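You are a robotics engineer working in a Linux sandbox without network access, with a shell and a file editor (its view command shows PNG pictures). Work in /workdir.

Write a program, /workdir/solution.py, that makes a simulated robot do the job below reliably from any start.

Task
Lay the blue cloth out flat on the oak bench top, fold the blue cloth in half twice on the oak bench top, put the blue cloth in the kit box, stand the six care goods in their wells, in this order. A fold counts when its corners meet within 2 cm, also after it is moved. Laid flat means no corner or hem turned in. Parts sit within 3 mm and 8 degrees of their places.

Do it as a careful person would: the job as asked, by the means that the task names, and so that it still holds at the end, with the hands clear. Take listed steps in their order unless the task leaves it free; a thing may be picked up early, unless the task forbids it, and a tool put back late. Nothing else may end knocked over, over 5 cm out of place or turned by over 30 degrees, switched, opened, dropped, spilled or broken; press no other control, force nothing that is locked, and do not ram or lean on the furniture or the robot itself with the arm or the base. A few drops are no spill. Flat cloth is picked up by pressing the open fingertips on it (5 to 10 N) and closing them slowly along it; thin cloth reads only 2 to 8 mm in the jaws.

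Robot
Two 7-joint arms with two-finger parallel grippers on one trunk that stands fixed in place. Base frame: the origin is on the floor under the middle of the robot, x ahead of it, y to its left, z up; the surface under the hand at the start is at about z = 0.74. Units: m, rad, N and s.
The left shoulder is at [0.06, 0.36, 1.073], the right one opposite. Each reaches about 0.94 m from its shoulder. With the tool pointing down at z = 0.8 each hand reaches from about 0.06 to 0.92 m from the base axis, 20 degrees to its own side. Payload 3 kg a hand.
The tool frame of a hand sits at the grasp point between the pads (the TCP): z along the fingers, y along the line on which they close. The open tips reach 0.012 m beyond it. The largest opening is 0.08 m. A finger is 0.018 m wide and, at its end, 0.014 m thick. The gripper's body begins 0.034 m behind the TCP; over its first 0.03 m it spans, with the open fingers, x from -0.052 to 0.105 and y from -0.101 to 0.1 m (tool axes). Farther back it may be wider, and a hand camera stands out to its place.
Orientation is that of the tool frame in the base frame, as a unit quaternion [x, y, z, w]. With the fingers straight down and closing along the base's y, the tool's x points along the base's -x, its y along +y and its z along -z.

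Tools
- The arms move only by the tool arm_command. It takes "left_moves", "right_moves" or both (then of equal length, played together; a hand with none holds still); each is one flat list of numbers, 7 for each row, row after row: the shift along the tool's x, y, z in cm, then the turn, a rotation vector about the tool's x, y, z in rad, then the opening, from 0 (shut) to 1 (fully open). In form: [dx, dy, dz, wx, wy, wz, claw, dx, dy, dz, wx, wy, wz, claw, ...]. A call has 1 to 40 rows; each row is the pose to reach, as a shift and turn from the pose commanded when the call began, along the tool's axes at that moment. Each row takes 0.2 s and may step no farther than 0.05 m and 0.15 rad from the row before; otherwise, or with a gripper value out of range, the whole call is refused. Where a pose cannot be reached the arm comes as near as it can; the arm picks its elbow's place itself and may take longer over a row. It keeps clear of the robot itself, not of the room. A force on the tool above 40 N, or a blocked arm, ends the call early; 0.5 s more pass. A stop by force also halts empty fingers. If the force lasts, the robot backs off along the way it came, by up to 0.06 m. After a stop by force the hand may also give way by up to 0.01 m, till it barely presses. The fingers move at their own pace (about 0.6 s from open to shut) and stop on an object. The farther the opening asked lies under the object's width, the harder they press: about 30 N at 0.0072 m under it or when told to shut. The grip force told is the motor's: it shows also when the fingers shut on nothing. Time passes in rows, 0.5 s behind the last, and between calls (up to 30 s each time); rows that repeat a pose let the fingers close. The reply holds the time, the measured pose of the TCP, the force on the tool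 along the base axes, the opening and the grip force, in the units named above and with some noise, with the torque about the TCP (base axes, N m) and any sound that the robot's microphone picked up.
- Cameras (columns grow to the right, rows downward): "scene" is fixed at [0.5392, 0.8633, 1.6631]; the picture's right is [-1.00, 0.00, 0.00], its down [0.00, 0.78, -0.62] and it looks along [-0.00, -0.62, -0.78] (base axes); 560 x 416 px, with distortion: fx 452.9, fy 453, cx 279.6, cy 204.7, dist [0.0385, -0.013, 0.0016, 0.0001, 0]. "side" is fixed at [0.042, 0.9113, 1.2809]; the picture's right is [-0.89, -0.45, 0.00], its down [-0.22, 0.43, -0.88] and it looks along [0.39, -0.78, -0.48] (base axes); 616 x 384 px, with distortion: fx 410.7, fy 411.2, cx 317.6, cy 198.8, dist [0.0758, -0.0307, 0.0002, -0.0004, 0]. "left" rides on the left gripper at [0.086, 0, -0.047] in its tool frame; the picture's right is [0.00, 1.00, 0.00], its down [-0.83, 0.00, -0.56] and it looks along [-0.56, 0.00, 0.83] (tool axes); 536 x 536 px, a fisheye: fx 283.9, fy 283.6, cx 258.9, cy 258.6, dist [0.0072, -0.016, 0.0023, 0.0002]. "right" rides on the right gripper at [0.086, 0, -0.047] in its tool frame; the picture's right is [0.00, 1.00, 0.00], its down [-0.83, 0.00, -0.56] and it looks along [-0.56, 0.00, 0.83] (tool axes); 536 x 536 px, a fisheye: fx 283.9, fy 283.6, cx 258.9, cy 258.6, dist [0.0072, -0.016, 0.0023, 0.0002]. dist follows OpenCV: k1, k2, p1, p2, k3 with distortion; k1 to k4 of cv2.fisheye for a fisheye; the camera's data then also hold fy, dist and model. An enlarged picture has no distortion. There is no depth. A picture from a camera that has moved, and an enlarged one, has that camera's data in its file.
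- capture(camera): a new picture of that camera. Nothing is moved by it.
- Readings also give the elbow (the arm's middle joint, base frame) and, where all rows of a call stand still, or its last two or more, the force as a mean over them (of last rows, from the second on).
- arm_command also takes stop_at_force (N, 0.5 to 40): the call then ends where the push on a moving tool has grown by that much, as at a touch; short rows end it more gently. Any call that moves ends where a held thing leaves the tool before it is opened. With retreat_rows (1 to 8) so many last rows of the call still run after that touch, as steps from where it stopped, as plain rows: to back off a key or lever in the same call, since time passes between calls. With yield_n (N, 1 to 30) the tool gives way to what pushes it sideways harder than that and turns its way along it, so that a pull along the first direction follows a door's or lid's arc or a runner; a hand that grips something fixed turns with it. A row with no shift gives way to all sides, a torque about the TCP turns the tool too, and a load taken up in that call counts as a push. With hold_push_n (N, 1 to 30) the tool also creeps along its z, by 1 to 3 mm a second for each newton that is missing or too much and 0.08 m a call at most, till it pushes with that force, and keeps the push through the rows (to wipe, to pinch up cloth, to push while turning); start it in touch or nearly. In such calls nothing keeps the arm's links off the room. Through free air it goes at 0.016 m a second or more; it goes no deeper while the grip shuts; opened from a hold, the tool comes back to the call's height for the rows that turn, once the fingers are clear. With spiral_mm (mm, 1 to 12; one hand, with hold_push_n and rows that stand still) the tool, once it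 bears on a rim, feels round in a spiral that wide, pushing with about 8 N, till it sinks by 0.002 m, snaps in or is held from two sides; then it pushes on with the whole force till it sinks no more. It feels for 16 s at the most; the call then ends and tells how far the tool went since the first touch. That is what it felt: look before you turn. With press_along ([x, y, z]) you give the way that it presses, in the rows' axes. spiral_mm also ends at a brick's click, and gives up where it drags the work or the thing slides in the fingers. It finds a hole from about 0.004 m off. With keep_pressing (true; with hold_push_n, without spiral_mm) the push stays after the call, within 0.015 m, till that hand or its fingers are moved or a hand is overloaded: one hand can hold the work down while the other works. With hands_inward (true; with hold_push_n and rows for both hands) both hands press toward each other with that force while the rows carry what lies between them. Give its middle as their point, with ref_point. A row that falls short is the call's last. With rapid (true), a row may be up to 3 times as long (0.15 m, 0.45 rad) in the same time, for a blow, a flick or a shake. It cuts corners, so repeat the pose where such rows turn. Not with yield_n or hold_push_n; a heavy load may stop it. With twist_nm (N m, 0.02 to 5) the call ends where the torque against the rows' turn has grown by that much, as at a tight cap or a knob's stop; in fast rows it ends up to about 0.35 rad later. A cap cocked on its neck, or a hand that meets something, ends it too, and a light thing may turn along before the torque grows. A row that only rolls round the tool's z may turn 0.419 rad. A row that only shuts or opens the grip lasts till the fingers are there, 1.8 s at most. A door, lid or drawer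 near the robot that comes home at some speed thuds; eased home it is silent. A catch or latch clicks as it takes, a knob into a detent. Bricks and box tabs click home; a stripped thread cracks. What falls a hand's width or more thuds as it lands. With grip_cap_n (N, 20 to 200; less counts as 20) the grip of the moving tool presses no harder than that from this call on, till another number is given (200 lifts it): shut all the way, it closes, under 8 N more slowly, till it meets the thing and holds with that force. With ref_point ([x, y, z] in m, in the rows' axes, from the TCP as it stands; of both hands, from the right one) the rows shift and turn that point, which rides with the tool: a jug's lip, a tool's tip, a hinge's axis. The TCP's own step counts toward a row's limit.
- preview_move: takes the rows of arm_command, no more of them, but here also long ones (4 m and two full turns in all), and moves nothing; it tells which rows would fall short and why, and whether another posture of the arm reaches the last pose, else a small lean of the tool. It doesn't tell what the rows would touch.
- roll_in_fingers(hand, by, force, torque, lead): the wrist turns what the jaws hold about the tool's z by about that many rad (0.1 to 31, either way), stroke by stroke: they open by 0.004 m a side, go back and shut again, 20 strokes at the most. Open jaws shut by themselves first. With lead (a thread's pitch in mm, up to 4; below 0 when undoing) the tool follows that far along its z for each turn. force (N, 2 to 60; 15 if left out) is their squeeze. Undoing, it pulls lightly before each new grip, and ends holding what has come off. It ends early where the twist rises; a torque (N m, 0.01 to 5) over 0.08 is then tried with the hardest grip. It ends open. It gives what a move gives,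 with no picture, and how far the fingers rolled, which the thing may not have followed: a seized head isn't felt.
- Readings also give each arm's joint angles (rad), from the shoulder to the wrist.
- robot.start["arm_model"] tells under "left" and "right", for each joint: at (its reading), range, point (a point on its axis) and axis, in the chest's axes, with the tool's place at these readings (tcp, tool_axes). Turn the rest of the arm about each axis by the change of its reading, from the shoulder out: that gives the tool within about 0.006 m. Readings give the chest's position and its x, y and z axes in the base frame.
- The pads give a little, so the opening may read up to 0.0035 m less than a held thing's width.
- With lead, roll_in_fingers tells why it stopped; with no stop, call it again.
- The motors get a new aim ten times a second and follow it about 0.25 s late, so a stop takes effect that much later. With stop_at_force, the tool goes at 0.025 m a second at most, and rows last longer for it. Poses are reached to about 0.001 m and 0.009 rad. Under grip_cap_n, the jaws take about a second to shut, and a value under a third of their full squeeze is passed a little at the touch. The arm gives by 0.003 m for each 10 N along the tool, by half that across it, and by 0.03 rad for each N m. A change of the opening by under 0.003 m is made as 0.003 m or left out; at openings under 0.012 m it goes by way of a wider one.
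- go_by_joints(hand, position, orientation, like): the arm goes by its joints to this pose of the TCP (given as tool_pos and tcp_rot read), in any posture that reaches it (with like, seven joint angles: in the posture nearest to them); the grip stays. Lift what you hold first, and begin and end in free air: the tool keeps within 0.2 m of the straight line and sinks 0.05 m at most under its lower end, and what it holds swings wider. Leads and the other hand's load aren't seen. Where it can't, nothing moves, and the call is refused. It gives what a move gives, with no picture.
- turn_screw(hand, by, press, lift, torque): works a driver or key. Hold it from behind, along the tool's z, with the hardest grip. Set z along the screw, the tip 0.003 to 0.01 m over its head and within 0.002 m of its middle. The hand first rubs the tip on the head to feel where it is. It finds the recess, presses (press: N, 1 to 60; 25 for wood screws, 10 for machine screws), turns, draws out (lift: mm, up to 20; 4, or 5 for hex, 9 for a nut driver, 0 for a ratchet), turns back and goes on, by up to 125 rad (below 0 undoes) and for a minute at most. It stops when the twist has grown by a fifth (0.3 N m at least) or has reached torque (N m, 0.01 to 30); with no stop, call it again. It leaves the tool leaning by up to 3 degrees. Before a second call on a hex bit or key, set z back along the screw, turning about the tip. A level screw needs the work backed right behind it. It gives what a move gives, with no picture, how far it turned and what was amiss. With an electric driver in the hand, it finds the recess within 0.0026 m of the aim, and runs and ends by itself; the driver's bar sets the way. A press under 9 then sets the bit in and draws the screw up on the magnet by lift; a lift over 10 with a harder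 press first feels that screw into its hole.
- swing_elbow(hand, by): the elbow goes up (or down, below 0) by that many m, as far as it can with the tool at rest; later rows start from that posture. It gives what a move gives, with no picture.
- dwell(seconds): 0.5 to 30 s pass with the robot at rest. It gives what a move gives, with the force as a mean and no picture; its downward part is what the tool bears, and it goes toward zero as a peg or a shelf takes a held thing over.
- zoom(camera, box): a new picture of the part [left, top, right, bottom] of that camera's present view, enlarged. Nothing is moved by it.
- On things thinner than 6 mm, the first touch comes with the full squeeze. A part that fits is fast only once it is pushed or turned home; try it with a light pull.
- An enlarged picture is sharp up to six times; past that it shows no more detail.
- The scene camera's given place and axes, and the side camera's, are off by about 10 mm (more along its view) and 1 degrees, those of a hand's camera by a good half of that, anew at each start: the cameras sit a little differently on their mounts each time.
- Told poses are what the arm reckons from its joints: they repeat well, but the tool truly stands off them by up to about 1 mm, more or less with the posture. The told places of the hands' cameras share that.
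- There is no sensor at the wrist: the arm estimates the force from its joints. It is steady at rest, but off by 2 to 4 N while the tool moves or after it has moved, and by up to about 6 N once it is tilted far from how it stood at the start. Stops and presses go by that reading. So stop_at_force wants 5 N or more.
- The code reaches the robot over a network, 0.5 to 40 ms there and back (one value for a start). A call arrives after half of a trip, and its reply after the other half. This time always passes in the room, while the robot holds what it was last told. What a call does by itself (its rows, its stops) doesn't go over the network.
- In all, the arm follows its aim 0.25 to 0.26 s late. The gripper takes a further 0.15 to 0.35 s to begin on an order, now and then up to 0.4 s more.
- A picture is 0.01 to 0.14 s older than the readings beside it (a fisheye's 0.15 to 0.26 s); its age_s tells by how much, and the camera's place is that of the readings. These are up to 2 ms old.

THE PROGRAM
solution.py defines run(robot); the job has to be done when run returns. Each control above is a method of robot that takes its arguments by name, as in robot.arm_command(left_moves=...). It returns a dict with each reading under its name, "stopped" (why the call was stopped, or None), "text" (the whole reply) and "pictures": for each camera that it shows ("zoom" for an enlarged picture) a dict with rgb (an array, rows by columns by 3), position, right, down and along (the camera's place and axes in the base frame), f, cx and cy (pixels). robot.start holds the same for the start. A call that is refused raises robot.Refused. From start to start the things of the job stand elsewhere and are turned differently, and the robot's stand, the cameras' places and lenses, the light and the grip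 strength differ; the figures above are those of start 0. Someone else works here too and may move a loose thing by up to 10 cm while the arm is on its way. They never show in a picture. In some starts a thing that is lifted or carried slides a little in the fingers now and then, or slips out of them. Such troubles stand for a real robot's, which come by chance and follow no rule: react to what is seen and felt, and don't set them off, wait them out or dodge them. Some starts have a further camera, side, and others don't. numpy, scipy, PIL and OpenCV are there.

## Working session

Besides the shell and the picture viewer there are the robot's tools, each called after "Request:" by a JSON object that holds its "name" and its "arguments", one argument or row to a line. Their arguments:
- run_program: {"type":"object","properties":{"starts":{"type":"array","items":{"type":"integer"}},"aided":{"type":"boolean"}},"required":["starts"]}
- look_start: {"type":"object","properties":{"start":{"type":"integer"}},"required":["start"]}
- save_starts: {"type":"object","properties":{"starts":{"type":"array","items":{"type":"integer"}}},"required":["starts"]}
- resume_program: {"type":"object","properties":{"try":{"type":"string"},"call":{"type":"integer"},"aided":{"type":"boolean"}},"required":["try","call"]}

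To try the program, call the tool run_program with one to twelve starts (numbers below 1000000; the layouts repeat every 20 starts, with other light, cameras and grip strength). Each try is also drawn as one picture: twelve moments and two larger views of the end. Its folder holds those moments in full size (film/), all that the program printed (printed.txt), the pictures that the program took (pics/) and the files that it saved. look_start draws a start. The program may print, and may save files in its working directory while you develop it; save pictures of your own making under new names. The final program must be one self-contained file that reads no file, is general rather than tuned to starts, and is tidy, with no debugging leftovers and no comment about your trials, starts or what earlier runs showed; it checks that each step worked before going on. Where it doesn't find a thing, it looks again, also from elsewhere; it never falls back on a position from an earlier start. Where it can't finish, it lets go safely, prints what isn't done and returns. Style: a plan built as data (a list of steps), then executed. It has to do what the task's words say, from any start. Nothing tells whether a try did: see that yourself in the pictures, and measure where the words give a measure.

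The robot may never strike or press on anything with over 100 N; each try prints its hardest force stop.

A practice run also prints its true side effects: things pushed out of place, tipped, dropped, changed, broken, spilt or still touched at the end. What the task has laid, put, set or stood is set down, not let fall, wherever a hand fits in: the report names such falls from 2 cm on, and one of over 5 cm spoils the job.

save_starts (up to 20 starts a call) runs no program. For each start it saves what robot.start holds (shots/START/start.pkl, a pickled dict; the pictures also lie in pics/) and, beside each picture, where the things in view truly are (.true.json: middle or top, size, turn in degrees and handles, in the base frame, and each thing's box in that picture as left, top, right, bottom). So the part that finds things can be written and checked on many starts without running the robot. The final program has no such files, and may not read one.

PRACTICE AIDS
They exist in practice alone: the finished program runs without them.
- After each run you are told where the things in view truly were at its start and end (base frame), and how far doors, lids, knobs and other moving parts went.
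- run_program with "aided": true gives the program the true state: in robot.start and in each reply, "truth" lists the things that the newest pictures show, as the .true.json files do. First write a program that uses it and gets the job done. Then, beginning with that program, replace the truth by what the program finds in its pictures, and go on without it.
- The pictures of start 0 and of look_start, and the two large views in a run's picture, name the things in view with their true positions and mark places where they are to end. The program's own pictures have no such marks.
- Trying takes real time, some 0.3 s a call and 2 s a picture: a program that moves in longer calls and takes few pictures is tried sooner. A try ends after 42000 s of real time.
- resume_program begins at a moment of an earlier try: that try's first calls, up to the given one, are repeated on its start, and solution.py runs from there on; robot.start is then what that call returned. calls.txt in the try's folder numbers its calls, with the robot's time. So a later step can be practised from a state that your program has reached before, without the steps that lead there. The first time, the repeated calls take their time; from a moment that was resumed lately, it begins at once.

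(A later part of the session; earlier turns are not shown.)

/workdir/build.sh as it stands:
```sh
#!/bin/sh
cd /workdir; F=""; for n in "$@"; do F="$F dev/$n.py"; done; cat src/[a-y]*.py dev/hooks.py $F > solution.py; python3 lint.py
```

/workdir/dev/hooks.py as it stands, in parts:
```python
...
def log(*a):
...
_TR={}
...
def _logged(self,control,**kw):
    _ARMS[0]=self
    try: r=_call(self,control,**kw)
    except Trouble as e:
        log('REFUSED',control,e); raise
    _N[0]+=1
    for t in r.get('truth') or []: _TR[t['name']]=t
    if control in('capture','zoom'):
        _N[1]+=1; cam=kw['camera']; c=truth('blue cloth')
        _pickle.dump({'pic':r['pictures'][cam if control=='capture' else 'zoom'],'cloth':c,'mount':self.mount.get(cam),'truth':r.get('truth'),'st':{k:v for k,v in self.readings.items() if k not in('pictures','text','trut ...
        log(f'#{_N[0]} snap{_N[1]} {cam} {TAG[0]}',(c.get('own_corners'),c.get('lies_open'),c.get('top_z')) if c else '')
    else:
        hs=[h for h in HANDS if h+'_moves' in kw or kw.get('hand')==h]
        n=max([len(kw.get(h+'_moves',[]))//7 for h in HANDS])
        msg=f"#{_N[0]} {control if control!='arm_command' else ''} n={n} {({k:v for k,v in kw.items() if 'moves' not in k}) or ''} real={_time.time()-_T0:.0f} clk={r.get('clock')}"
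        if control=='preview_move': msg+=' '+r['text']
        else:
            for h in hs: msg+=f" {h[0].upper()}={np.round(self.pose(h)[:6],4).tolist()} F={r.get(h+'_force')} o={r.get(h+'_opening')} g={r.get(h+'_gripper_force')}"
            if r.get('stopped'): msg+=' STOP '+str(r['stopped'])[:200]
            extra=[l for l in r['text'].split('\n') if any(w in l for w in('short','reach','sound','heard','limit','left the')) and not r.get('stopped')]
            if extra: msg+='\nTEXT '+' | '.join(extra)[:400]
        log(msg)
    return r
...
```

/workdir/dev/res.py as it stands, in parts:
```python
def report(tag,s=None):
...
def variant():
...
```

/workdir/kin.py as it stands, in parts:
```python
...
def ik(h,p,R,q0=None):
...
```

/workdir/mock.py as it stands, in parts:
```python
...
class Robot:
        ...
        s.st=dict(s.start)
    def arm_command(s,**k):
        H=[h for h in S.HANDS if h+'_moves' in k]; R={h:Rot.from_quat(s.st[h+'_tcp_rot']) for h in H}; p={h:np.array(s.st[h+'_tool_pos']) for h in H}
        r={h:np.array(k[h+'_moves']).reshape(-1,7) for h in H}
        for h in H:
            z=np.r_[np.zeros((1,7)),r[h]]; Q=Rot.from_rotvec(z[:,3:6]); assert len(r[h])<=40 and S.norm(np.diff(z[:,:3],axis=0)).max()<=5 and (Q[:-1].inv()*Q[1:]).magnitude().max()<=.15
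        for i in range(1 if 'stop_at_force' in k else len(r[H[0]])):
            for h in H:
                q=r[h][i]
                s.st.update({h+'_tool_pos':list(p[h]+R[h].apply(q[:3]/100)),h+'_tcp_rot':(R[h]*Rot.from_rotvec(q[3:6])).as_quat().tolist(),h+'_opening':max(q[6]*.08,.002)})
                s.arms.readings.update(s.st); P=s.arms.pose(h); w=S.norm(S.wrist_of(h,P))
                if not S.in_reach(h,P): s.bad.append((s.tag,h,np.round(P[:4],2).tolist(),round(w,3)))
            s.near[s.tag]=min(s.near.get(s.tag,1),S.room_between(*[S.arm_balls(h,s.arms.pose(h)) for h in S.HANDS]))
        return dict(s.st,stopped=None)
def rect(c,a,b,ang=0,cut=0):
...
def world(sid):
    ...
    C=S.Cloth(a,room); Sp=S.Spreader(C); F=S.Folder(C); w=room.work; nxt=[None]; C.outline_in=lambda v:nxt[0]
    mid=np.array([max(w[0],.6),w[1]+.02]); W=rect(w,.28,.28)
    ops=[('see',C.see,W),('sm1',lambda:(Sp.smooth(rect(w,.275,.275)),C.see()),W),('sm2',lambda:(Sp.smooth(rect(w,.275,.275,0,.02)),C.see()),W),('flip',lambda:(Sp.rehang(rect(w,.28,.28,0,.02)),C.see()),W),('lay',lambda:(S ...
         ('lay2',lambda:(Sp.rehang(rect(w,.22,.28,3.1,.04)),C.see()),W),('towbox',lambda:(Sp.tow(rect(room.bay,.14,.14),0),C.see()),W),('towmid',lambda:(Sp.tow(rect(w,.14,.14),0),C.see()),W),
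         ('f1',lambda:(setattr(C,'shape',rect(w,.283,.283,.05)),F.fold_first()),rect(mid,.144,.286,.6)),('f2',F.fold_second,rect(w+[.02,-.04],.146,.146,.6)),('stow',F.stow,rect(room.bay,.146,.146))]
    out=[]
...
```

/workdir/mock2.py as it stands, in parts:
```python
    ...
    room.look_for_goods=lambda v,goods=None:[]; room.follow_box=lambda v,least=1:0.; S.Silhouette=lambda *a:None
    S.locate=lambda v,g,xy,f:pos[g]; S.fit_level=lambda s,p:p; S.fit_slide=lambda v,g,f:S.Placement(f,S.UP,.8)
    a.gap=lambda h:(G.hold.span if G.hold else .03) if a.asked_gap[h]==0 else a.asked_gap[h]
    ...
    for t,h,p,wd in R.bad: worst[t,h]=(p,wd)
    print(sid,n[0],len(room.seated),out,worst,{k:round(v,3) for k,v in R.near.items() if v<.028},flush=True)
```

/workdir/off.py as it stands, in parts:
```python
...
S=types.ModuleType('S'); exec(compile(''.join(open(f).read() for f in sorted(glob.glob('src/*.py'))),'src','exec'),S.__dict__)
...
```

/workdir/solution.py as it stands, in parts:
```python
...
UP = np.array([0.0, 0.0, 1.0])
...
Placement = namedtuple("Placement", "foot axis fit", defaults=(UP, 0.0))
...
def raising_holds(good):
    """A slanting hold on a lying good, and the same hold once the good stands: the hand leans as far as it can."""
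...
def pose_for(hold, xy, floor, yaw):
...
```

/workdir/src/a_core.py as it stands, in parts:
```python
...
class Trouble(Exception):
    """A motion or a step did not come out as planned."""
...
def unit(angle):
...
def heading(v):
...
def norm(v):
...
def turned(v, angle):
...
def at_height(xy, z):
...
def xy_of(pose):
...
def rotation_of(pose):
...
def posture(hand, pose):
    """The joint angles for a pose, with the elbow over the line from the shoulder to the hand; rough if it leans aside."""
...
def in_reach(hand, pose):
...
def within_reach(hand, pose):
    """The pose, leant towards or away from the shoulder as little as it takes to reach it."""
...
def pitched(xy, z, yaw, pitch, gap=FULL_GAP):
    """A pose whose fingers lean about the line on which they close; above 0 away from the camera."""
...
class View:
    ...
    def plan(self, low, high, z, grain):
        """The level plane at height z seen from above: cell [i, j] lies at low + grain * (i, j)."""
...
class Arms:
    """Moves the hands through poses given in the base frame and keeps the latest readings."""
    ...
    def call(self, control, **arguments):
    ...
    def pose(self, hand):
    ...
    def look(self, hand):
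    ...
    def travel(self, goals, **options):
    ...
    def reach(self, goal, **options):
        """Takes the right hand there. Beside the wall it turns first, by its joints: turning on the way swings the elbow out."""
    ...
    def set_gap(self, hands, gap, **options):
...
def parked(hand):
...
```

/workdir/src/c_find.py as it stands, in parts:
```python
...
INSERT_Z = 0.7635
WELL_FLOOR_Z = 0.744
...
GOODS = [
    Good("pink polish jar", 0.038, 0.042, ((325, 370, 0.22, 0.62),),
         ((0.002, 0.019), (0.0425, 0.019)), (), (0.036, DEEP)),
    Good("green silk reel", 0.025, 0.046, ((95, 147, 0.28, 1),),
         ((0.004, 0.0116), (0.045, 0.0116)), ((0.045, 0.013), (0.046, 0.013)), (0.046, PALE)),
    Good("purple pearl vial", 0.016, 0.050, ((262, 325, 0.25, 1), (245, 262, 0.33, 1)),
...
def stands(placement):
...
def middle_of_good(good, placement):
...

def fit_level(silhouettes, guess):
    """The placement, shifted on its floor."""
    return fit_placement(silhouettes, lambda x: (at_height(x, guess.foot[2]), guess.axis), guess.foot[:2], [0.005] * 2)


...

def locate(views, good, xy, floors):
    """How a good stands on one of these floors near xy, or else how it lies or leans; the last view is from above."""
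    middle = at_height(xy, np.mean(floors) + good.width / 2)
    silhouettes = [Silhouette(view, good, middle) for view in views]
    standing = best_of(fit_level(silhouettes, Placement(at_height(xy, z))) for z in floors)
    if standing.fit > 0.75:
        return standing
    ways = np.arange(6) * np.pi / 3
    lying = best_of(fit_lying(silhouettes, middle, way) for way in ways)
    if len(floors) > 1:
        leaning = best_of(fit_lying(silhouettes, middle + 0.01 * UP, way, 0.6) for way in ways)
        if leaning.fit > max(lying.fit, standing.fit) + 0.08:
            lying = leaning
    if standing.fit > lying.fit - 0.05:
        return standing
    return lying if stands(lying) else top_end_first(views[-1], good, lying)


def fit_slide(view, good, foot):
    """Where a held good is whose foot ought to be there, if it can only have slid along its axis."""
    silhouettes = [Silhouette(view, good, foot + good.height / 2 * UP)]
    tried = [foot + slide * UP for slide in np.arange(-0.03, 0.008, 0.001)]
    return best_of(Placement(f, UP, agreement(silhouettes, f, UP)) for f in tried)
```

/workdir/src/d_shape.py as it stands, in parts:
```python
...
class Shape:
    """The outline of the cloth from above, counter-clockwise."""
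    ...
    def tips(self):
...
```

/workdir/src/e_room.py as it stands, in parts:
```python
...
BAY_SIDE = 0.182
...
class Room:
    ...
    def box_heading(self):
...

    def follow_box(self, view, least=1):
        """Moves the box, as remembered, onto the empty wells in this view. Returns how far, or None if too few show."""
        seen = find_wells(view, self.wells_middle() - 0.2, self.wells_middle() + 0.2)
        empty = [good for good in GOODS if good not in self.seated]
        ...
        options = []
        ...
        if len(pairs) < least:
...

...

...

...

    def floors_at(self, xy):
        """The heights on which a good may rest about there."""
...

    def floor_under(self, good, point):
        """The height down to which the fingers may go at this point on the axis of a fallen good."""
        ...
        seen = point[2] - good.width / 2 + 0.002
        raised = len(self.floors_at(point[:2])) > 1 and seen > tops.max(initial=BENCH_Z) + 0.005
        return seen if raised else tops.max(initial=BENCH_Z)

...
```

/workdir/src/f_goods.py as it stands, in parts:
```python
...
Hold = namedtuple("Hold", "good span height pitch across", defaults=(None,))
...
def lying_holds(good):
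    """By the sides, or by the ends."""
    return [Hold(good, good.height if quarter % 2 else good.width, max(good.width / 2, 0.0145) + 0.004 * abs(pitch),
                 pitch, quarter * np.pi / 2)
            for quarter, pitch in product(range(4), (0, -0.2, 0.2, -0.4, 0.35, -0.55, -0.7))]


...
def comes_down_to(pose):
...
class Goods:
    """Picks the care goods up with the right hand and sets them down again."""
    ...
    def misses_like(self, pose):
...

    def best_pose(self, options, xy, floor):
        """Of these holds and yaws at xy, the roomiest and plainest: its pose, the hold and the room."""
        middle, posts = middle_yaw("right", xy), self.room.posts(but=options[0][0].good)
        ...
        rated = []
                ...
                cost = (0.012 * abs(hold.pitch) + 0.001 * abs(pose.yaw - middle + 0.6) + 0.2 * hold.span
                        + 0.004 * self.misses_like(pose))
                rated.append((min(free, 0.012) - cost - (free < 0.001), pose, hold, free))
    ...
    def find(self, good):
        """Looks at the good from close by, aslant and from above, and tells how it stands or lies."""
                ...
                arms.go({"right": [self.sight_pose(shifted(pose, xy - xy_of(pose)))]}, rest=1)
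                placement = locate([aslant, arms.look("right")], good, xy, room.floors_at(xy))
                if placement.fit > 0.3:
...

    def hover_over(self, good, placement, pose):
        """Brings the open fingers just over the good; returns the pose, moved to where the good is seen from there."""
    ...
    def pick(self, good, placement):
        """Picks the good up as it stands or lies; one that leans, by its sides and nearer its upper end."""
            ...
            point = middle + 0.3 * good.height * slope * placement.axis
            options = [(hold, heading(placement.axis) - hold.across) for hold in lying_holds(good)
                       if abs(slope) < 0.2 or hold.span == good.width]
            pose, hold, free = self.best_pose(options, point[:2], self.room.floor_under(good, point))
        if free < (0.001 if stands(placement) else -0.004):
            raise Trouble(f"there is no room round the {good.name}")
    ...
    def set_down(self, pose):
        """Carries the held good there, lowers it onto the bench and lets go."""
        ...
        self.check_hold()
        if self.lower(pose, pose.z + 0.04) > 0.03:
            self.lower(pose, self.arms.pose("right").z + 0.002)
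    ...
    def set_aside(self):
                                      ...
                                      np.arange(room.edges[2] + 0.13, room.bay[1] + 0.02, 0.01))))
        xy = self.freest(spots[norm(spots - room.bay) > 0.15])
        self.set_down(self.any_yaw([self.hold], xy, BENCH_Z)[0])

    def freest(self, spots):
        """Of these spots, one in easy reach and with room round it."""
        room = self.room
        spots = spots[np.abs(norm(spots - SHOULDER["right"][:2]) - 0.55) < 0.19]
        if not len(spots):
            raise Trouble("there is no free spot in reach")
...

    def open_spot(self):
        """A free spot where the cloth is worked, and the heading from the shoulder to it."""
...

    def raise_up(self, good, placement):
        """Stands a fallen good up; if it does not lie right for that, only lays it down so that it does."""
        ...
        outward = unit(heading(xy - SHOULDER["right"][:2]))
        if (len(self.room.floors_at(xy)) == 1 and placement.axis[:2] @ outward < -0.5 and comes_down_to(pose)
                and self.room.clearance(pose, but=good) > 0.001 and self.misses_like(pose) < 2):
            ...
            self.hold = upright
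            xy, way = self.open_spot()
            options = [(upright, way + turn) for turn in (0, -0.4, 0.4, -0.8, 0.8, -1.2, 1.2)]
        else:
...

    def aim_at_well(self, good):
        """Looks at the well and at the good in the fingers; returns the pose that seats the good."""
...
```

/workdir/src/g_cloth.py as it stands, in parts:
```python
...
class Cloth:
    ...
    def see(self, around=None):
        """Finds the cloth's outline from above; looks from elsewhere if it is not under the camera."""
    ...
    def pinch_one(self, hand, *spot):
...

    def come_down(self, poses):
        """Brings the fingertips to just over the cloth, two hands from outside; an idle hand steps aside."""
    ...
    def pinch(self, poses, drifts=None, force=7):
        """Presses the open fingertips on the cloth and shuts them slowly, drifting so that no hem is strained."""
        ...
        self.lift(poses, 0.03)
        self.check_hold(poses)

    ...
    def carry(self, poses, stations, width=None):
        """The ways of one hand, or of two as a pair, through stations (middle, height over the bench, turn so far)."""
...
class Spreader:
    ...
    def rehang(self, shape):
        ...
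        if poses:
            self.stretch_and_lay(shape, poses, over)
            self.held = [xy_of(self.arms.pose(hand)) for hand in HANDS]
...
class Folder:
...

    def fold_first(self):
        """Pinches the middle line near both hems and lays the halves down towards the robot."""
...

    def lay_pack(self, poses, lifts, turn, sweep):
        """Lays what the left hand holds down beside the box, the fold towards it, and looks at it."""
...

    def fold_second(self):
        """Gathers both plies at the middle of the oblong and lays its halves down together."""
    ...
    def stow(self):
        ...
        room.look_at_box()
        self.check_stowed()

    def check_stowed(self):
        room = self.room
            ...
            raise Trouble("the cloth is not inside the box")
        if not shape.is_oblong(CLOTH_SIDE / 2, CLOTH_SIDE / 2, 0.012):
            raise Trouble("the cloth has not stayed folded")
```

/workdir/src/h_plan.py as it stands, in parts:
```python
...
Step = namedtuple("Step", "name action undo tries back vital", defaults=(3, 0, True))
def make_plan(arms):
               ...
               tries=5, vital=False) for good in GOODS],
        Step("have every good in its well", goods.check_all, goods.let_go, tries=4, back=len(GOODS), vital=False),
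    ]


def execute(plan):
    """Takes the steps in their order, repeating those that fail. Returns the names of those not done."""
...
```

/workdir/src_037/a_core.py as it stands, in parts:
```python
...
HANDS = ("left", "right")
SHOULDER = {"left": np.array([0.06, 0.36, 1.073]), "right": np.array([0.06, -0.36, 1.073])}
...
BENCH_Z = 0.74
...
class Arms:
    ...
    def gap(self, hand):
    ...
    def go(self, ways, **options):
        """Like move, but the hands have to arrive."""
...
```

```bash
cd /workdir && python3 - <<'E'
def sub(f,a,b):
    s=open(f).read(); assert s.count(a)==1,(f,s.count(a),a[:60]); open(f,'w').write(s.replace(a,b))
def between(f,a,b,new):
    s=open(f).read(); i=s.index(a); j=s.index(b,i) if b else len(s); open(f,'w').write(s[:i]+new+s[j:])
R='src/e_room.py'
between(R,'    def floors_at','    def floor_under','''    def beyond_box(self, xy):
        """How far outside the box's rim that is; below 0 inside."""
        along, across = turned(xy - self.bay, -self.box_heading())
        return max(abs(across), -along, along - 0.11) - 0.097

    def by_box(self, xy):
        """Whether a fallen good there may rest on the box, or lean on it."""
        return self.beyond_box(xy) < 0.03

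    def floors_at(self, xy):
        """The heights on which a good may stand about there."""
        in_bay = (xy - self.bay) @ unit(self.box_heading()) < BAY_SIDE / 2
        inside = [BENCH_Z + 0.005, BENCH_Z + 0.012] if in_bay else [WELL_FLOOR_Z, INSERT_Z]
        return [BENCH_Z] * int(self.beyond_box(xy) > -0.008) + inside * int(self.beyond_box(xy) < 0.003)

''')
sub(R,'raised = len(self.floors_at(point[:2])) > 1 and','raised = self.by_box(point[:2]) and')
sub('src/c_find.py','def locate(views, good, xy, floors):','def locate(views, good, xy, floors, may_lean):')
sub('src/c_find.py','    if len(floors) > 1:\n','    if may_lean:\n')
F='src/f_goods.py'
sub(F,'good, xy, room.floors_at(xy))','good, xy, room.floors_at(xy), room.by_box(xy))')
sub(F,'if (len(self.room.floors_at(xy)) == 1 and','if (not self.room.by_box(xy) and')
sub(F,'pose.z + 0.04) > 0.03:','pose.z + 0.04) > 0.008:')
sub('src/g_cloth.py','''    def check_stowed(self):''','''    def check_stowed(self, within=0.012):''')
sub('src/g_cloth.py','''CLOTH_SIDE / 2, 0.012):
            raise Trouble("the cloth has not stayed folded")''','''CLOTH_SIDE / 2, within):
            raise Trouble("the cloth has not stayed folded")''')
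sub('src/h_plan.py','''back=len(GOODS), vital=False),
''','''back=len(GOODS), vital=False),
        Step("have the cloth still folded in the box", partial(folder.check_stowed, 0.015), arms.part_hands,
             tries=2, vital=False),
''')
# hooks
H='dev/hooks.py'
sub(H,'''o={r.get(h+'_opening')} g={r.get(h+'_gripper_force')}"''','''o={r.get(h+'_opening')} g={r.get(h+'_gripper_force')} e={r.get(h+'_elbow')[1]} q3={r.get(h+'_joint angles')[2]}"''')
sub(H,"{({k:v for k,v in kw.items() if 'moves' not in k}) or ''}","{({k:v for k,v in kw.items() if 'moves' not in k and k not in('like','position','orientation','press_along')}) or ''}")
E
cat > dev/full.py <<'E'
import sys as _sys
V={}
def minutes(): return (_time.time()-_T0)/60
def after(owner,name,fn):
    f=getattr(owner,name) if owner else globals()[name]
    def g(*a,**k):
        r=f(*a,**k); fn(r,*a,**k); return r
    setattr(owner,name,g) if owner else globals().__setitem__(name,g)
def before(owner,name,fn):
    f=getattr(owner,name)
    def g(*a,**k): fn(*a,**k); return f(*a,**k)
    setattr(owner,name,g)
def found(good,p):
    t=_TR.get(good.name)
    if t: log('found',good.name,'stands' if stands(p) else 'lies','fit',round(p.fit,2),'err',np.round((middle_of_good(good,p)-t['centre'])*1000,1),'tilt',t.get('tilt'),round(np.degrees(np.arccos(p.axis[2]))),'yaw',t.get('yaw'),round(np.degrees(heading(p.axis))))
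_K=[0]; _ACT=['']
def _seen(s,*a,**k):
    who=_sys._getframe(2).f_code.co_name; up=_sys._getframe(3).f_code.co_name
    tag={'fold_first':'f1','check_stowed':'box','lay_pack':'f2' if up=='fold_second' else 'turn'}.get(who)
    if not tag: tag=_K[0]; _K[0]+=1
    if 'blue cloth' in _TR: report(tag,s)
after(Cloth,'see',_seen)
after(Room,'survey',lambda r,s:log('edges',s.edges,'bay',s.bay,'work',s.work))
after(None,'locate',lambda r,v,g,*a:found(g,r))
after(None,'fit_slide',lambda r,v,g,f:log('slide',round((r.foot-f)[2]*1000),'fit',round(r.fit,2)))
after(Room,'follow_box',lambda r,*a,**k:log('follow',r))
after(None,'fit_level',lambda r,s,p:_sys._getframe(2).f_code.co_name=='hover_over' and found(s[0].good,r))
before(Goods,'grip',lambda s,pl,p,h:log('pick',h.good.name,np.array(p[:6]),h[1:]))
before(Goods,'release',lambda s:log('release',np.array(s.arms.pose('right')[:3])))
before(Cloth,'check_hold',lambda s,hs:log('hold',{h:s.arms.gap(h) for h in hs}))
before(Spreader,'smooth',lambda s,sh:_ACT.__setitem__(0,'SMOOTH '+str([round(t.short*1000) for t in sh.tips()])))
before(Spreader,'tow',lambda s,sh,aloft:_ACT.__setitem__(0,f'TOW {aloft}'))
before(Spreader,'stretch_and_lay',lambda s,sh,p,o:_ACT.__setitem__(0,f'LAY {o} {s.stalls}'))
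def _down(s,poses): log(_ACT[0] or 'DOWN',[np.array(p[:4]) for p in (poses or {}).values()]); _ACT[0]=''
before(Cloth,'come_down',_down)
def print(*a): log('TROUBLE' if a[0].startswith('while') else 'FAILED' if a[0].startswith('could') else 'RESULT',*a)
class Late(Exception): pass
def _late(*a):
    if minutes()>V.get('limit',85): raise Late
before(Spreader,'rehang',_late); before(Spreader,'smooth',_late)
_oblong=Shape.is_oblong; _TURNS=[0]
def _ob(self,a,b,w):
    if _sys._getframe(1).f_code.co_name=='neaten':
        log('NEAT',_oblong(self,a,b,w))
        if _sys._getframe(1).f_locals['done']+1<V.get('turns',1): return False
    return _oblong(self,a,b,w)
Shape.is_oblong=_ob
def traced(plan):
    def act(step):
        log('STEP',step.name,'call',_N[0]); TAG[0]='see_'+'-'.join(step.name.split()[:3:2]+step.name.split()[-1:]); step.action()
    return [s._replace(action=partial(act,s)) for s in plan]
def topple(a,room,G,C,seed):
    R='right'; rng=np.random.default_rng(seed)
    s=C.see(); poses=C.pinch_one('left',s.middle,0.,.05,(0,.5,-.5,1,-1)); C.pinch(poses); a.go(C.carry(poses,[(s.middle,.2,0),(room.work+[0,.38],.1,0),(room.work+[0,.38],.04,0)])); a.set_gap(['left'],.05)
    for k,g in enumerate(GOODS):
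        TAG[0]='top'
        try:
            G.pick(g,G.find(g)); p=a.pose(R); xy=xy_of(p)+(room.wells[g]-xy_of(p))*rng.uniform(.2,1.1); xy[0]=max(xy[0],room.edges[0]+.15)
            a.reach(within_reach(R,pitched(xy,.85,p.yaw,.5,0.))); a.set_gap([R],.07); a.call('dwell',seconds=2); a.look(R); log('LYING',_TR[g.name])
        except Trouble as e: log('TOPPLE',e)
def run(robot):
    V.update(variant()); a=Arms(robot); plan=make_plan(a); room=plan[0].action.__self__; G=plan[-2].action.__self__; C=plan[7].action.__self__.cloth; plan=traced(plan)
    try:
        if V.get('topple'): execute(plan[:1]); topple(a,room,G,C,V['topple']); log('UNDONE',execute(plan[-8:-1]))
        else: log('UNDONE',execute(plan))
    except Late: log('LATE')
    a.travel({h:parked(h) for h in HANDS}); a.call('capture',camera='scene')
    for g in GOODS: t=_TR[g.name]; log('END',g.name,t['centre'],t.get('tilt'),np.round((t['centre'][:2]-room.wells[g])*1000))
    report('end')
E
python3 - <<'E'
s=open('/workdir/mock.py').read()
s=s.replace("    def arm_command(s,**k):","""    def go_by_joints(s,hand,position,orientation,like):
        s.st.update({hand+'_tool_pos':position,hand+'_tcp_rot':orientation}); s.joints=getattr(s,'joints',0)+1; return dict(s.st,stopped=None)
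    def arm_command(s,**k):""")
s=s.replace("rect(mid,.144,.286,.6)),('f2',F.fold_second,rect(w+[.02,-.04],.146,.146,.6)),","rect(w,.144,.286,-.05)),('f2',F.fold_second,rect(PK,.146,.146,.05)),('neat',F.neaten,rect(PK,.146,.146,-.05)),")
s=s.replace("; W=rect(w,.28,.28)","; W=rect(w,.28,.28); PK=np.array([room.bay[0],max(room.bay[1]+.171,0)+.06])")
open('/workdir/mock.py','w').write(s)
s=open('/workdir/mock2.py').read().replace("lambda v,g,xy,f:pos[g]","lambda v,g,xy,f,m:pos[g]").replace("print(sid,n[0]","print(sid,getattr(R,'joints',0),n[0]"); open('/workdir/mock2.py','w').write(s)
E
./build.sh full; (timeout 500 python3 mock.py | cut -c1-260 > m1.txt &  timeout 500 python3 mock2.py | cut -c1-300 > m2.txt; wait); cat m1.txt m2.txt
```

```text
undefined report _seen
undefined variant run
undefined report run
attr? room min
attr? goods get
unused start_id
unused thing
0 [ 0.6  -0.22] [0.55 0.08] 2 [] {} {}
1 [ 0.65 -0.32] [0.57 0.08] 2 [] {} {}
2 [ 0.5  -0.27] [0.55 0.08] 1 [] {} {}
3 [ 0.6  -0.17] [0.55 0.12] 1 [] {} {}
4 [ 0.65 -0.27] [0.57 0.08] 2 [] {} {}
5 [ 0.55 -0.12] [0.55 0.17] 1 [] {} {}
6 [ 0.5  -0.27] [0.55 0.08] 1 [] {} {}
7 [ 0.5  -0.27] [0.55 0.08] 2 [] {} {}
8 [ 0.45 -0.12] [0.55 0.17] 2 [] {} {}
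9 [ 0.55 -0.27] [0.55 0.08] 1 [] {} {}
10 [ 0.65 -0.32] [0.57 0.08] 1 [] {} {}
11 [ 0.55 -0.32] [0.55 0.08] 1 [] {} {}
12 [ 0.7  -0.17] [0.62 0.12] 2 [] {} {}
13 [ 0.7  -0.22] [0.62 0.08] 1 [] {} {}
14 [ 0.6  -0.27] [0.55 0.08] 1 [] {} {}
15 [ 0.7  -0.22] [0.62 0.08] 1 [] {} {}
16 [ 0.55 -0.37] [0.55 0.08] 0 [] {} {}
17 [ 0.55 -0.12] [0.55 0.17] 1 [] {} {}
18 [ 0.6  -0.17] [0.55 0.12] 1 [] {} {}
19 [ 0.55 -0.27] [0.55 0.08] 0 [] {} {}
0 7 16 4 [('stagreL', 'the green silk reel does not stay upright'), ('stapurL', 'the purple pearl vial does not stay upright')] {} {}
1 0 18 4 [('staredL', 'the red dusting brush does not stay upright'), ('stateaL', 'the teal wash bottle does not stay upright')] {} {}
2 0 13 5 [('stagreL', 'the green silk reel does not stay upright')] {('stapin', 'right'): ([0.3, -0.21, 0.88, 0.66], np.float64(0.219))} {}
3 4 7 6 [] {} {}
4 0 10 6 [] {} {}
5 4 7 6 [] {} {}
6 0 17 4 [('stapurL', 'the purple pearl vial does not stay upright'), ('stateaL', 'the teal wash bottle does not stay upright')] {('stagre', 'right'): ([0.36, -0.29, 0.88, 0.52], np.float64(0.221))} {}
7 0 15 4 [('stapinL', 'the pink polish jar does not stay upright'), ('stagreL', 'no pose reaches the green silk reel')] {} {}
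8 14 18 4 [('stagreL', 'the green silk reel does not stay upright'), ('staredL', 'the red dusting brush does not stay upright')] {('stapin', 'right'): ([0.29, -0.19, 0.88, 0.72], np.float64(0.22)), ('stapurL', 'right'): ([0.28, -0.28, 0.88, -0.35], np.float64(0.218))} {}
9 0 7 6 [] {} {}
10 0 7 6 [] {} {}
11 0 11 5 [('staredL', 'the red dusting brush does not stay upright')] {} {}
12 12 12 6 [] {('stapin', 'right'): ([0.84, -0.27, 0.9, 0.19], np.float64(0.7)), ('stagreL', 'right'): ([0.7, 0.1, 0.94, 3.15], np.float64(0.702)), ('staredL', 'right'): ([0.7, 0.1, 0.94, 3.15], np.float64(0.702))} {}
13 12 13 5 [('staredL', 'the red dusting brush does not stay upright')] {} {}
14 0 12 4 [('stagreL', 'the green silk reel does not stay upright'), ('stayelL', 'no pose reaches the yellow wax stick')] {} {}
15 13 11 6 [] {} {}
16 0 13 3 [('stapinL', 'the pink polish jar does not stay upright'), ('stapurL', 'there is no room round the purple pearl vial'), ('stayelL', 'the yellow wax stick does not stay upright')] {} {}
17 7 11 5 [('stagreL', 'the green silk reel does not stay upright')] {} {}
18 6 15 4 [('stayelL', 'the yellow wax stick does not stay upright'), ('stateaL', 'the teal wash bottle does not stay upright')] {} {}
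19 0 13 3 [('stapurL', 'the purple pearl vial does not stay upright'), ('stayelL', 'there is no room round the yellow wax stick'), ('staredL', 'the red dusting brush does not stay upright')] {('statea', 'right'): ([0.34, -0.33, 0.88, 0.18], np.float64(0.219))} {}
```

```bash
cd /workdir && cat > t35.py <<'E'
from off import *
import kin
for g in S.GOODS:
    ly,up=S.raising_holds(g); o=[]
    for hold,base,turns in((ly,np.pi,(0,-.3,-.6,-1.)),(up,0,(0,.4,.8,1.2))):
        for t in turns:
            rs=[r for r in np.arange(.3,1.,.01) if S.comes_down_to(S.pose_for(hold,S.SHOULDER['right'][:2]+r*S.unit(.6),.74,.6+base+t))]
            o.append((t,round(float(min(rs)),2),round(float(max(rs)),2)) if rs else None)
    print(g.name[:6],round(ly.pitch,2),round(up.pitch,2),o)
# real IK near the limit
ly,up=S.raising_holds(S.GOODS[0])
for r in(.55,.62,.68,.74,.8):
    o=[]
    for t in(-.3,-.6,-1.):
        p=S.pose_for(ly,S.SHOULDER['right'][:2]+r*S.unit(.6),.74,.6+np.pi+t); q,e,a,_=kin.ik('right',np.array(p[:3]),S.rotation_of(p),np.array(S.posture('right',p))); o.append((t,bool(S.in_reach('right',p)),round(float(e),3),round(float(a),2),np.round(q[[2,4,5,6]],2).tolist()))
    print(r,o)
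E
python3 t35.py; grep -h -A7 "^RAISE" runs/039_start5[59]/log.txt | grep "RAISE\|n=1[0-9] {" | cut -c1-150 | head -24
```

```text
pink p -0.97 0.55 [(0, 0.78, 0.87), (-0.3, 0.76, 0.87), (-0.6, 0.68, 0.86), (-1.0, 0.51, 0.83), (0, 0.52, 0.86), (0.4, 0.48, 0.85), (0.8, 0.39, 0.84), (1.2, 0.34, 0.8)]
green  -0.91 0.61 [(0, 0.75, 0.87), (-0.3, 0.73, 0.87), (-0.6, 0.66, 0.86), (-1.0, 0.49, 0.83), (0, 0.56, 0.87), (0.4, 0.52, 0.86), (0.8, 0.42, 0.84), (1.2, 0.34, 0.8)]
purple -0.83 0.69 [(0, 0.71, 0.87), (-0.3, 0.69, 0.87), (-0.6, 0.62, 0.86), (-1.0, 0.46, 0.82), (0, 0.61, 0.87), (0.4, 0.57, 0.87), (0.8, 0.45, 0.85), (1.2, 0.34, 0.81)]
yellow -0.86 0.66 [(0, 0.73, 0.87), (-0.3, 0.71, 0.87), (-0.6, 0.64, 0.86), (-1.0, 0.47, 0.83), (0, 0.59, 0.87), (0.4, 0.55, 0.86), (0.8, 0.44, 0.84), (1.2, 0.34, 0.81)]
red du -0.81 0.71 [(0, 0.7, 0.87), (-0.3, 0.68, 0.87), (-0.6, 0.61, 0.86), (-1.0, 0.45, 0.82), (0, 0.62, 0.87), (0.4, 0.58, 0.87), (0.8, 0.46, 0.85), (1.2, 0.34, 0.81)]
teal w -0.96 0.56 [(0, 0.78, 0.87), (-0.3, 0.75, 0.87), (-0.6, 0.68, 0.86), (-1.0, 0.5, 0.83), (0, 0.52, 0.86), (0.4, 0.49, 0.86), (0.8, 0.39, 0.84), (1.2, 0.34, 0.8)]
0.55 [(-0.3, False, 0.011, 0.16, [-0.97, 0.0, -0.58, -1.84]), (-0.6, False, 0.0, 0.0, [-0.66, 0.7, -0.58, -2.45]), (-1.0, True, 0.001, 0.02, [-0.52, 2.09, -0.58, -3.65])]
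0.62 [(-0.3, False, 0.006, 0.09, [-0.91, 0.0, -0.58, -2.0]), (-0.6, False, 0.0, 0.0, [-0.46, 1.0, -0.58, -2.97]), (-1.0, True, 0.008, 0.1, [-0.48, 1.97, -0.58, -3.65])]
0.68 [(-0.3, False, 0.001, 0.02, [-0.83, 0.02, -0.58, -2.12]), (-0.6, True, 0.0, 0.0, [-0.3, 1.26, -0.58, -3.43]), (-1.0, True, 0.0, 0.0, [-0.25, -1.4, 0.71, -0.72])]
0.74 [(-0.3, False, 0.0, 0.0, [-0.17, 0.61, -0.58, -3.24]), (-0.6, True, 0.0, 0.0, [-0.89, 0.54, -0.14, -2.3]), (-1.0, True, 0.0, 0.0, [-0.29, -1.23, 0.69, -0.9])]
0.8 [(-0.3, True, 0.0, 0.0, [-0.37, 0.72, -0.35, -3.19]), (-0.6, True, 0.0, 0.0, [-0.94, 0.17, -0.01, -1.97]), (-1.0, True, 0.0, 0.0, [-0.29, -1.06, 0.74, -1.11])]
RAISE [ 0.5532 -0.4382  0.757   3.0722  0.8292 -0.0577  0.032 ]
RAISE [ 0.5534 -0.4383  0.757   3.0688  0.829  -0.0604  0.032 ]
RAISE [ 0.5521 -0.4379  0.757   3.0702  0.8291 -0.0593  0.032 ]
RAISE [ 0.553  -0.4381  0.757   3.0714  0.8292 -0.0583  0.032 ]
RAISE [ 0.553  -0.4379  0.757   3.0616  0.8286 -0.0664  0.032 ]
RAISE [ 0.5531 -0.4384  0.757   3.0687  0.829  -0.0605  0.032 ]
RAISE [ 0.6851  0.0196  0.7645  3.0861  0.9568 -0.0531  0.047 ]
#446  n=14 {'stop_at_force': 6} real=1878 clk=693.6 R=[0.6848, 0.0175, 0.7632, 3.0852, 0.9553, -0.054] F=[-0.6, -2.5, 0.6] o=0.047 g=0.0
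RAISE [ 0.553  -0.4382  0.757   3.0759  0.8294 -0.0546  0.032 ]
RAISE [ 0.5527 -0.4384  0.757   3.0869  0.83   -0.0454  0.032 ]
RAISE [ 0.5533 -0.4382  0.757   3.0753  0.8294 -0.0551  0.032 ]
RAISE [ 0.553  -0.4379  0.757   3.0779  0.8295 -0.0529  0.032 ]
RAISE [ 0.5531 -0.4376  0.757   3.0642  0.8287 -0.0643  0.032 ]
RAISE [ 0.5528 -0.4382  0.757   3.0729  0.8293 -0.0571  0.032 ]
RAISE [ 0.553  -0.4378  0.757   3.0688  0.829  -0.0604  0.032 ]
RAISE [ 0.5531 -0.4377  0.757   3.0714  0.8292 -0.0583  0.032 ]
RAISE [ 0.5526 -0.4377  0.757   3.0721  0.8292 -0.0577  0.032 ]
RAISE [ 0.5534 -0.4377  0.757   3.0723  0.8292 -0.0575  0.032 ]
RAISE [ 0.5531 -0.4374  0.757   3.0612  0.8285 -0.0668  0.032 ]
RAISE [ 0.5527 -0.4379  0.757   3.076   0.8294 -0.0545  0.032 ]
RAISE [0.6707 0.0189 0.759  3.3923 0.8376 0.2145 0.036 ]
#970  n=11 {'stop_at_force': 6} real=3937 clk=1493.9 R=[0.6689, 0.0179, 0.7581, 3.3933, 0.8356, 0.2181] F=[-1.9, -1.3, -0.9] o=0.0364 g=0.1
RAISE [ 0.6521  0.0184  0.757   3.1213  0.831  -0.0169  0.032 ]
#252  n=14 {'stop_at_force': 6} real=1166 clk=370.9 R=[0.6511, 0.0191, 0.7598, 3.1241, 0.827, -0.0093] F=[0.5, -3.2, 0.2] o=0.0322 g=0.0 STOP stopped 
```

```bash
cd /workdir && python3 - <<'E'
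def sub(f,a,b):
    s=open(f).read(); assert s.count(a)==1,(f,s.count(a),a[:60]); open(f,'w').write(s.replace(a,b))
def between(f,a,b,new):
    s=open(f).read(); i=s.index(a); j=s.index(b,i) if b else len(s); open(f,'w').write(s[:i]+new+s[j:])
F='src/f_goods.py'
sub(F,'''        xy = self.freest(spots[norm(spots - room.bay) > 0.15])
''','''        xy = self.freest(spots[(norm(spots - room.bay) > 0.15) & (np.abs(norm(spots - SHOULDER["right"][:2]) - 0.55) < 0.19)])
''')
sub(F,'''        """Of these spots, one in easy reach and with room round it."""
        room = self.room
        spots = spots[np.abs(norm(spots - SHOULDER["right"][:2]) - 0.55) < 0.19]
''','''        """Of these spots, one with room round it."""
        room = self.room
''')
between(F,'    def open_spot','    def raise_up','''    def set_in_the_open(self, yaws):
        """Sets the held good down left of the box, far out, where the hand can lean most; yaws are from the way out."""
        room, shoulder = self.room, SHOULDER["right"][:2]
        for radius in (0.76, 0.72, 0.68, 0.62, 0.55):
            spots = shoulder + radius * unit(np.arange(0.3, 0.85, 0.05)).T
            xy = self.freest(spots[(spots[:, 0] < room.edges[1] - 0.15) & (spots[:, 1] > room.bay[1])])
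            options = [(self.hold, heading(xy - shoulder) + yaw) for yaw in yaws]
            if any(comes_down_to(pose_for(hold, xy, BENCH_Z, yaw)) for hold, yaw in options):
                return self.set_down(self.best_pose(options, xy, BENCH_Z)[0])
        raise Trouble("there is no free spot in reach")

''')
between(F,'''            xy, way = self.open_spot()
            options = [(upright''','    def aim_at_well','''            self.set_in_the_open((0, -0.4, 0.4))
        else:
            self.pick(good, placement)
            self.set_in_the_open([np.pi + turn - self.hold.across for turn in (-0.5, -0.65)])

''')
sub(F,'''    """By the sides, or by the ends."""
    return [Hold(good, good.height if quarter % 2 else good.width, max(good.width / 2, 0.0145) + 0.004 * abs(pitch),
                 pitch, quarter * np.pi / 2)
            for quarter, pitch in product(range(4), (0, -0.2, 0.2, -0.4, 0.35, -0.55, -0.7))]
''','''    """By the sides, or by the ends."""
    return [Hold(good, good.height if quarter % 2 else good.width, max(good.width / 2, 0.0145) + 0.004 * abs(pitch),
                 pitch, quarter * np.pi / 2)
            for quarter, pitch in product(range(4), (0, -0.2, 0.2, -0.4, 0.35, -0.55, 0.45, -0.7))]
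''')
between(F,'''            options = [(hold, heading(placement.axis) - hold.across) for hold''','''        if free < (0.001''','''            holds = [hold for hold in lying_holds(good) if abs(slope) < 0.2 or hold.span == good.width]
            options = [(hold, heading(placement.axis) - hold.across + askew) for hold in holds
                       for askew in ((0, -0.2, 0.2, -0.4, 0.4) if hold.span == good.width else (0,))]
            pose, hold, free = self.best_pose(options, point[:2], self.room.floor_under(good, point), placement.axis)
''')
sub(F,'''    def best_pose(self, options, xy, floor):
        """Of these holds and yaws at xy, the roomiest and plainest: its pose, the hold and the room."""''','''    def best_pose(self, options, xy, floor, axis=UP):
        """Of these holds and yaws for a good at xy, the roomiest and plainest: its pose, the hold and the room."""''')
sub(F,'''                        + 0.004 * self.misses_like(pose))''','''                        + 0.004 * self.misses_like(pose) + 0.015 * np.abs(turned(axis[:2], -yaw)).min())''')
E
cat > t36.py <<'E'
from mock import *
# share of lying poses over the reachable bench near the box that have a hold
rng=np.random.default_rng(1); bad=[]; n=0
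for sid in (0,2,5,7,8,12,14,16,19):
    R,a,room=world(sid); G=S.Goods(a,room); G.grip=lambda *a:None; room.goods={}
    for k in range(40):
        g=S.GOODS[k%6]; xy=rng.uniform([room.edges[0]+.02,room.edges[2]+.03],[room.bay[0]+.15,room.bay[1]+.2]); ax=S.at_height(S.unit(rng.uniform(0,6.3)),0)
        if abs(room.beyond_box(xy))<g.height/2*.7: continue
        z=.74 if room.beyond_box(xy)>0 else room.floors_at(xy)[-1]; n+=1
        try: G.pick(g,S.Placement(S.at_height(xy,z+g.width/2-.002)-ax*g.height/2,ax,.9))
        except S.Trouble as e: bad.append((sid,str(e)[:8],g.name[:4],'r %.2f wall %.2f box %.3f'%(S.norm(xy-[.06,-.36]),xy[1]-room.edges[2],room.beyond_box(xy))))
print(n,len(bad)); [print(b) for b in bad]
E
./build.sh res full; (timeout 500 python3 t36.py > m1.txt 2>&1 &  timeout 500 python3 mock2.py | cut -c1-200 > m2.txt; wait); cat m1.txt m2.txt
```

```text
attr? room min
attr? goods get
unused start_id
unused thing
unused rebuild
304 4
(5, 'there is', 'teal', 'r 0.42 wall 0.04 box 0.171')
(5, 'there is', 'teal', 'r 0.28 wall 0.07 box 0.144')
(8, 'there is', 'yell', 'r 0.20 wall 0.08 box 0.130')
(12, 'no pose ', 'yell', 'r 0.87 wall 0.59 box 0.077')
0 10 14 5 [('stagreL', 'the green silk reel does not stay upright')] {} {}
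1 0 16 5 [('staredL', 'the red dusting brush does not stay upright')] {} {}
2 0 12 6 [] {('stapin', 'right'): ([0.3, -0.21, 0.88, 0.66], np.float64(0.219))} {}
3 4 7 6 [] {} {}
4 0 10 6 [] {} {}
5 4 7 6 [] {} {}
6 0 13 6 [] {('stagre', 'right'): ([0.36, -0.29, 0.88, 0.52], np.float64(0.221))} {}
7 0 17 6 [] {} {}
8 10 8 4 [('stagreL', 'there is no free spot in reach'), ('stapurL', 'there is no free spot in reach')] {('stapin', 'right'): ([0.29, -0.19, 0.88, 0.72], np.float64(0.22))} {}
9 0 7 6 [] {} {}
10 0 7 6 [] {} {}
11 0 9 6 [] {} {}
12 12 12 6 [] {('stapin', 'right'): ([0.84, -0.27, 0.9, 0.19], np.float64(0.7))} {}
13 15 11 6 [] {} {}
14 0 14 6 [] {} {}
15 13 11 6 [] {} {}
16 0 12 6 [] {} {}
17 7 9 6 [] {} {}
18 10 11 6 [] {} {}
19 0 12 6 [] {('statea', 'right'): ([0.34, -0.33, 0.88, 0.18], np.float64(0.219))} {}
```

```bash
cd /workdir; ls; wc -l src/*.py dev/*.py; cat build.sh
```

```text
build.sh
cam.py
dev
kin.py
lg.sh
lint.py
m1.txt
m2.txt
mock.py
mock2.py
mounts6.pkl
off.py
pics
queue.txt
r.sh
runs
sh2.py
sheet.py
shots
solution.py
src
src_037
src_old
start0
sumrun.sh
sumstarts.py
t1.py
t10.py
t11.py
t12.py
t13.py
t14.py
t15.py
t16.py
t17.py
t18.py
t19.py
t2.py
t20.py
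t21.py
t22.py
t23.py
t24.py
t25.py
t26.py
t27.py
t28.py
t29.py
t3.py
t30.py
t31.py
t32.py
t33.py
t34.py
t35.py
t36.py
t4.py
t5.py
t6.py
t7.py
t8.py
t9.py
v
   388 src/a_core.py
    63 src/b_bench.py
   220 src/c_find.py
   107 src/d_shape.py
   191 src/e_room.py
   320 src/f_goods.py
   398 src/g_cloth.py
    60 src/h_plan.py
    19 dev/e1.py
     7 dev/e10.py
    16 dev/e11.py
    52 dev/e12.py
    16 dev/e2.py
    64 dev/e3.py
    42 dev/e4.py
    18 dev/e5.py
    22 dev/e6.py
    43 dev/e7.py
    25 dev/e8.py
    68 dev/e9.py
    76 dev/fold.py
    69 dev/full.py
    19 dev/goods_test.py
    40 dev/hooks.py
   120 dev/lib.py
    22 dev/res.py
    37 dev/x.py
    22 dev/y.py
    13 dev/z.py
  2557 total
#!/bin/sh
cd /workdir; F=""; for n in "$@"; do F="$F dev/$n.py"; done; cat src/[a-y]*.py dev/hooks.py $F > solution.py; python3 lint.py
```

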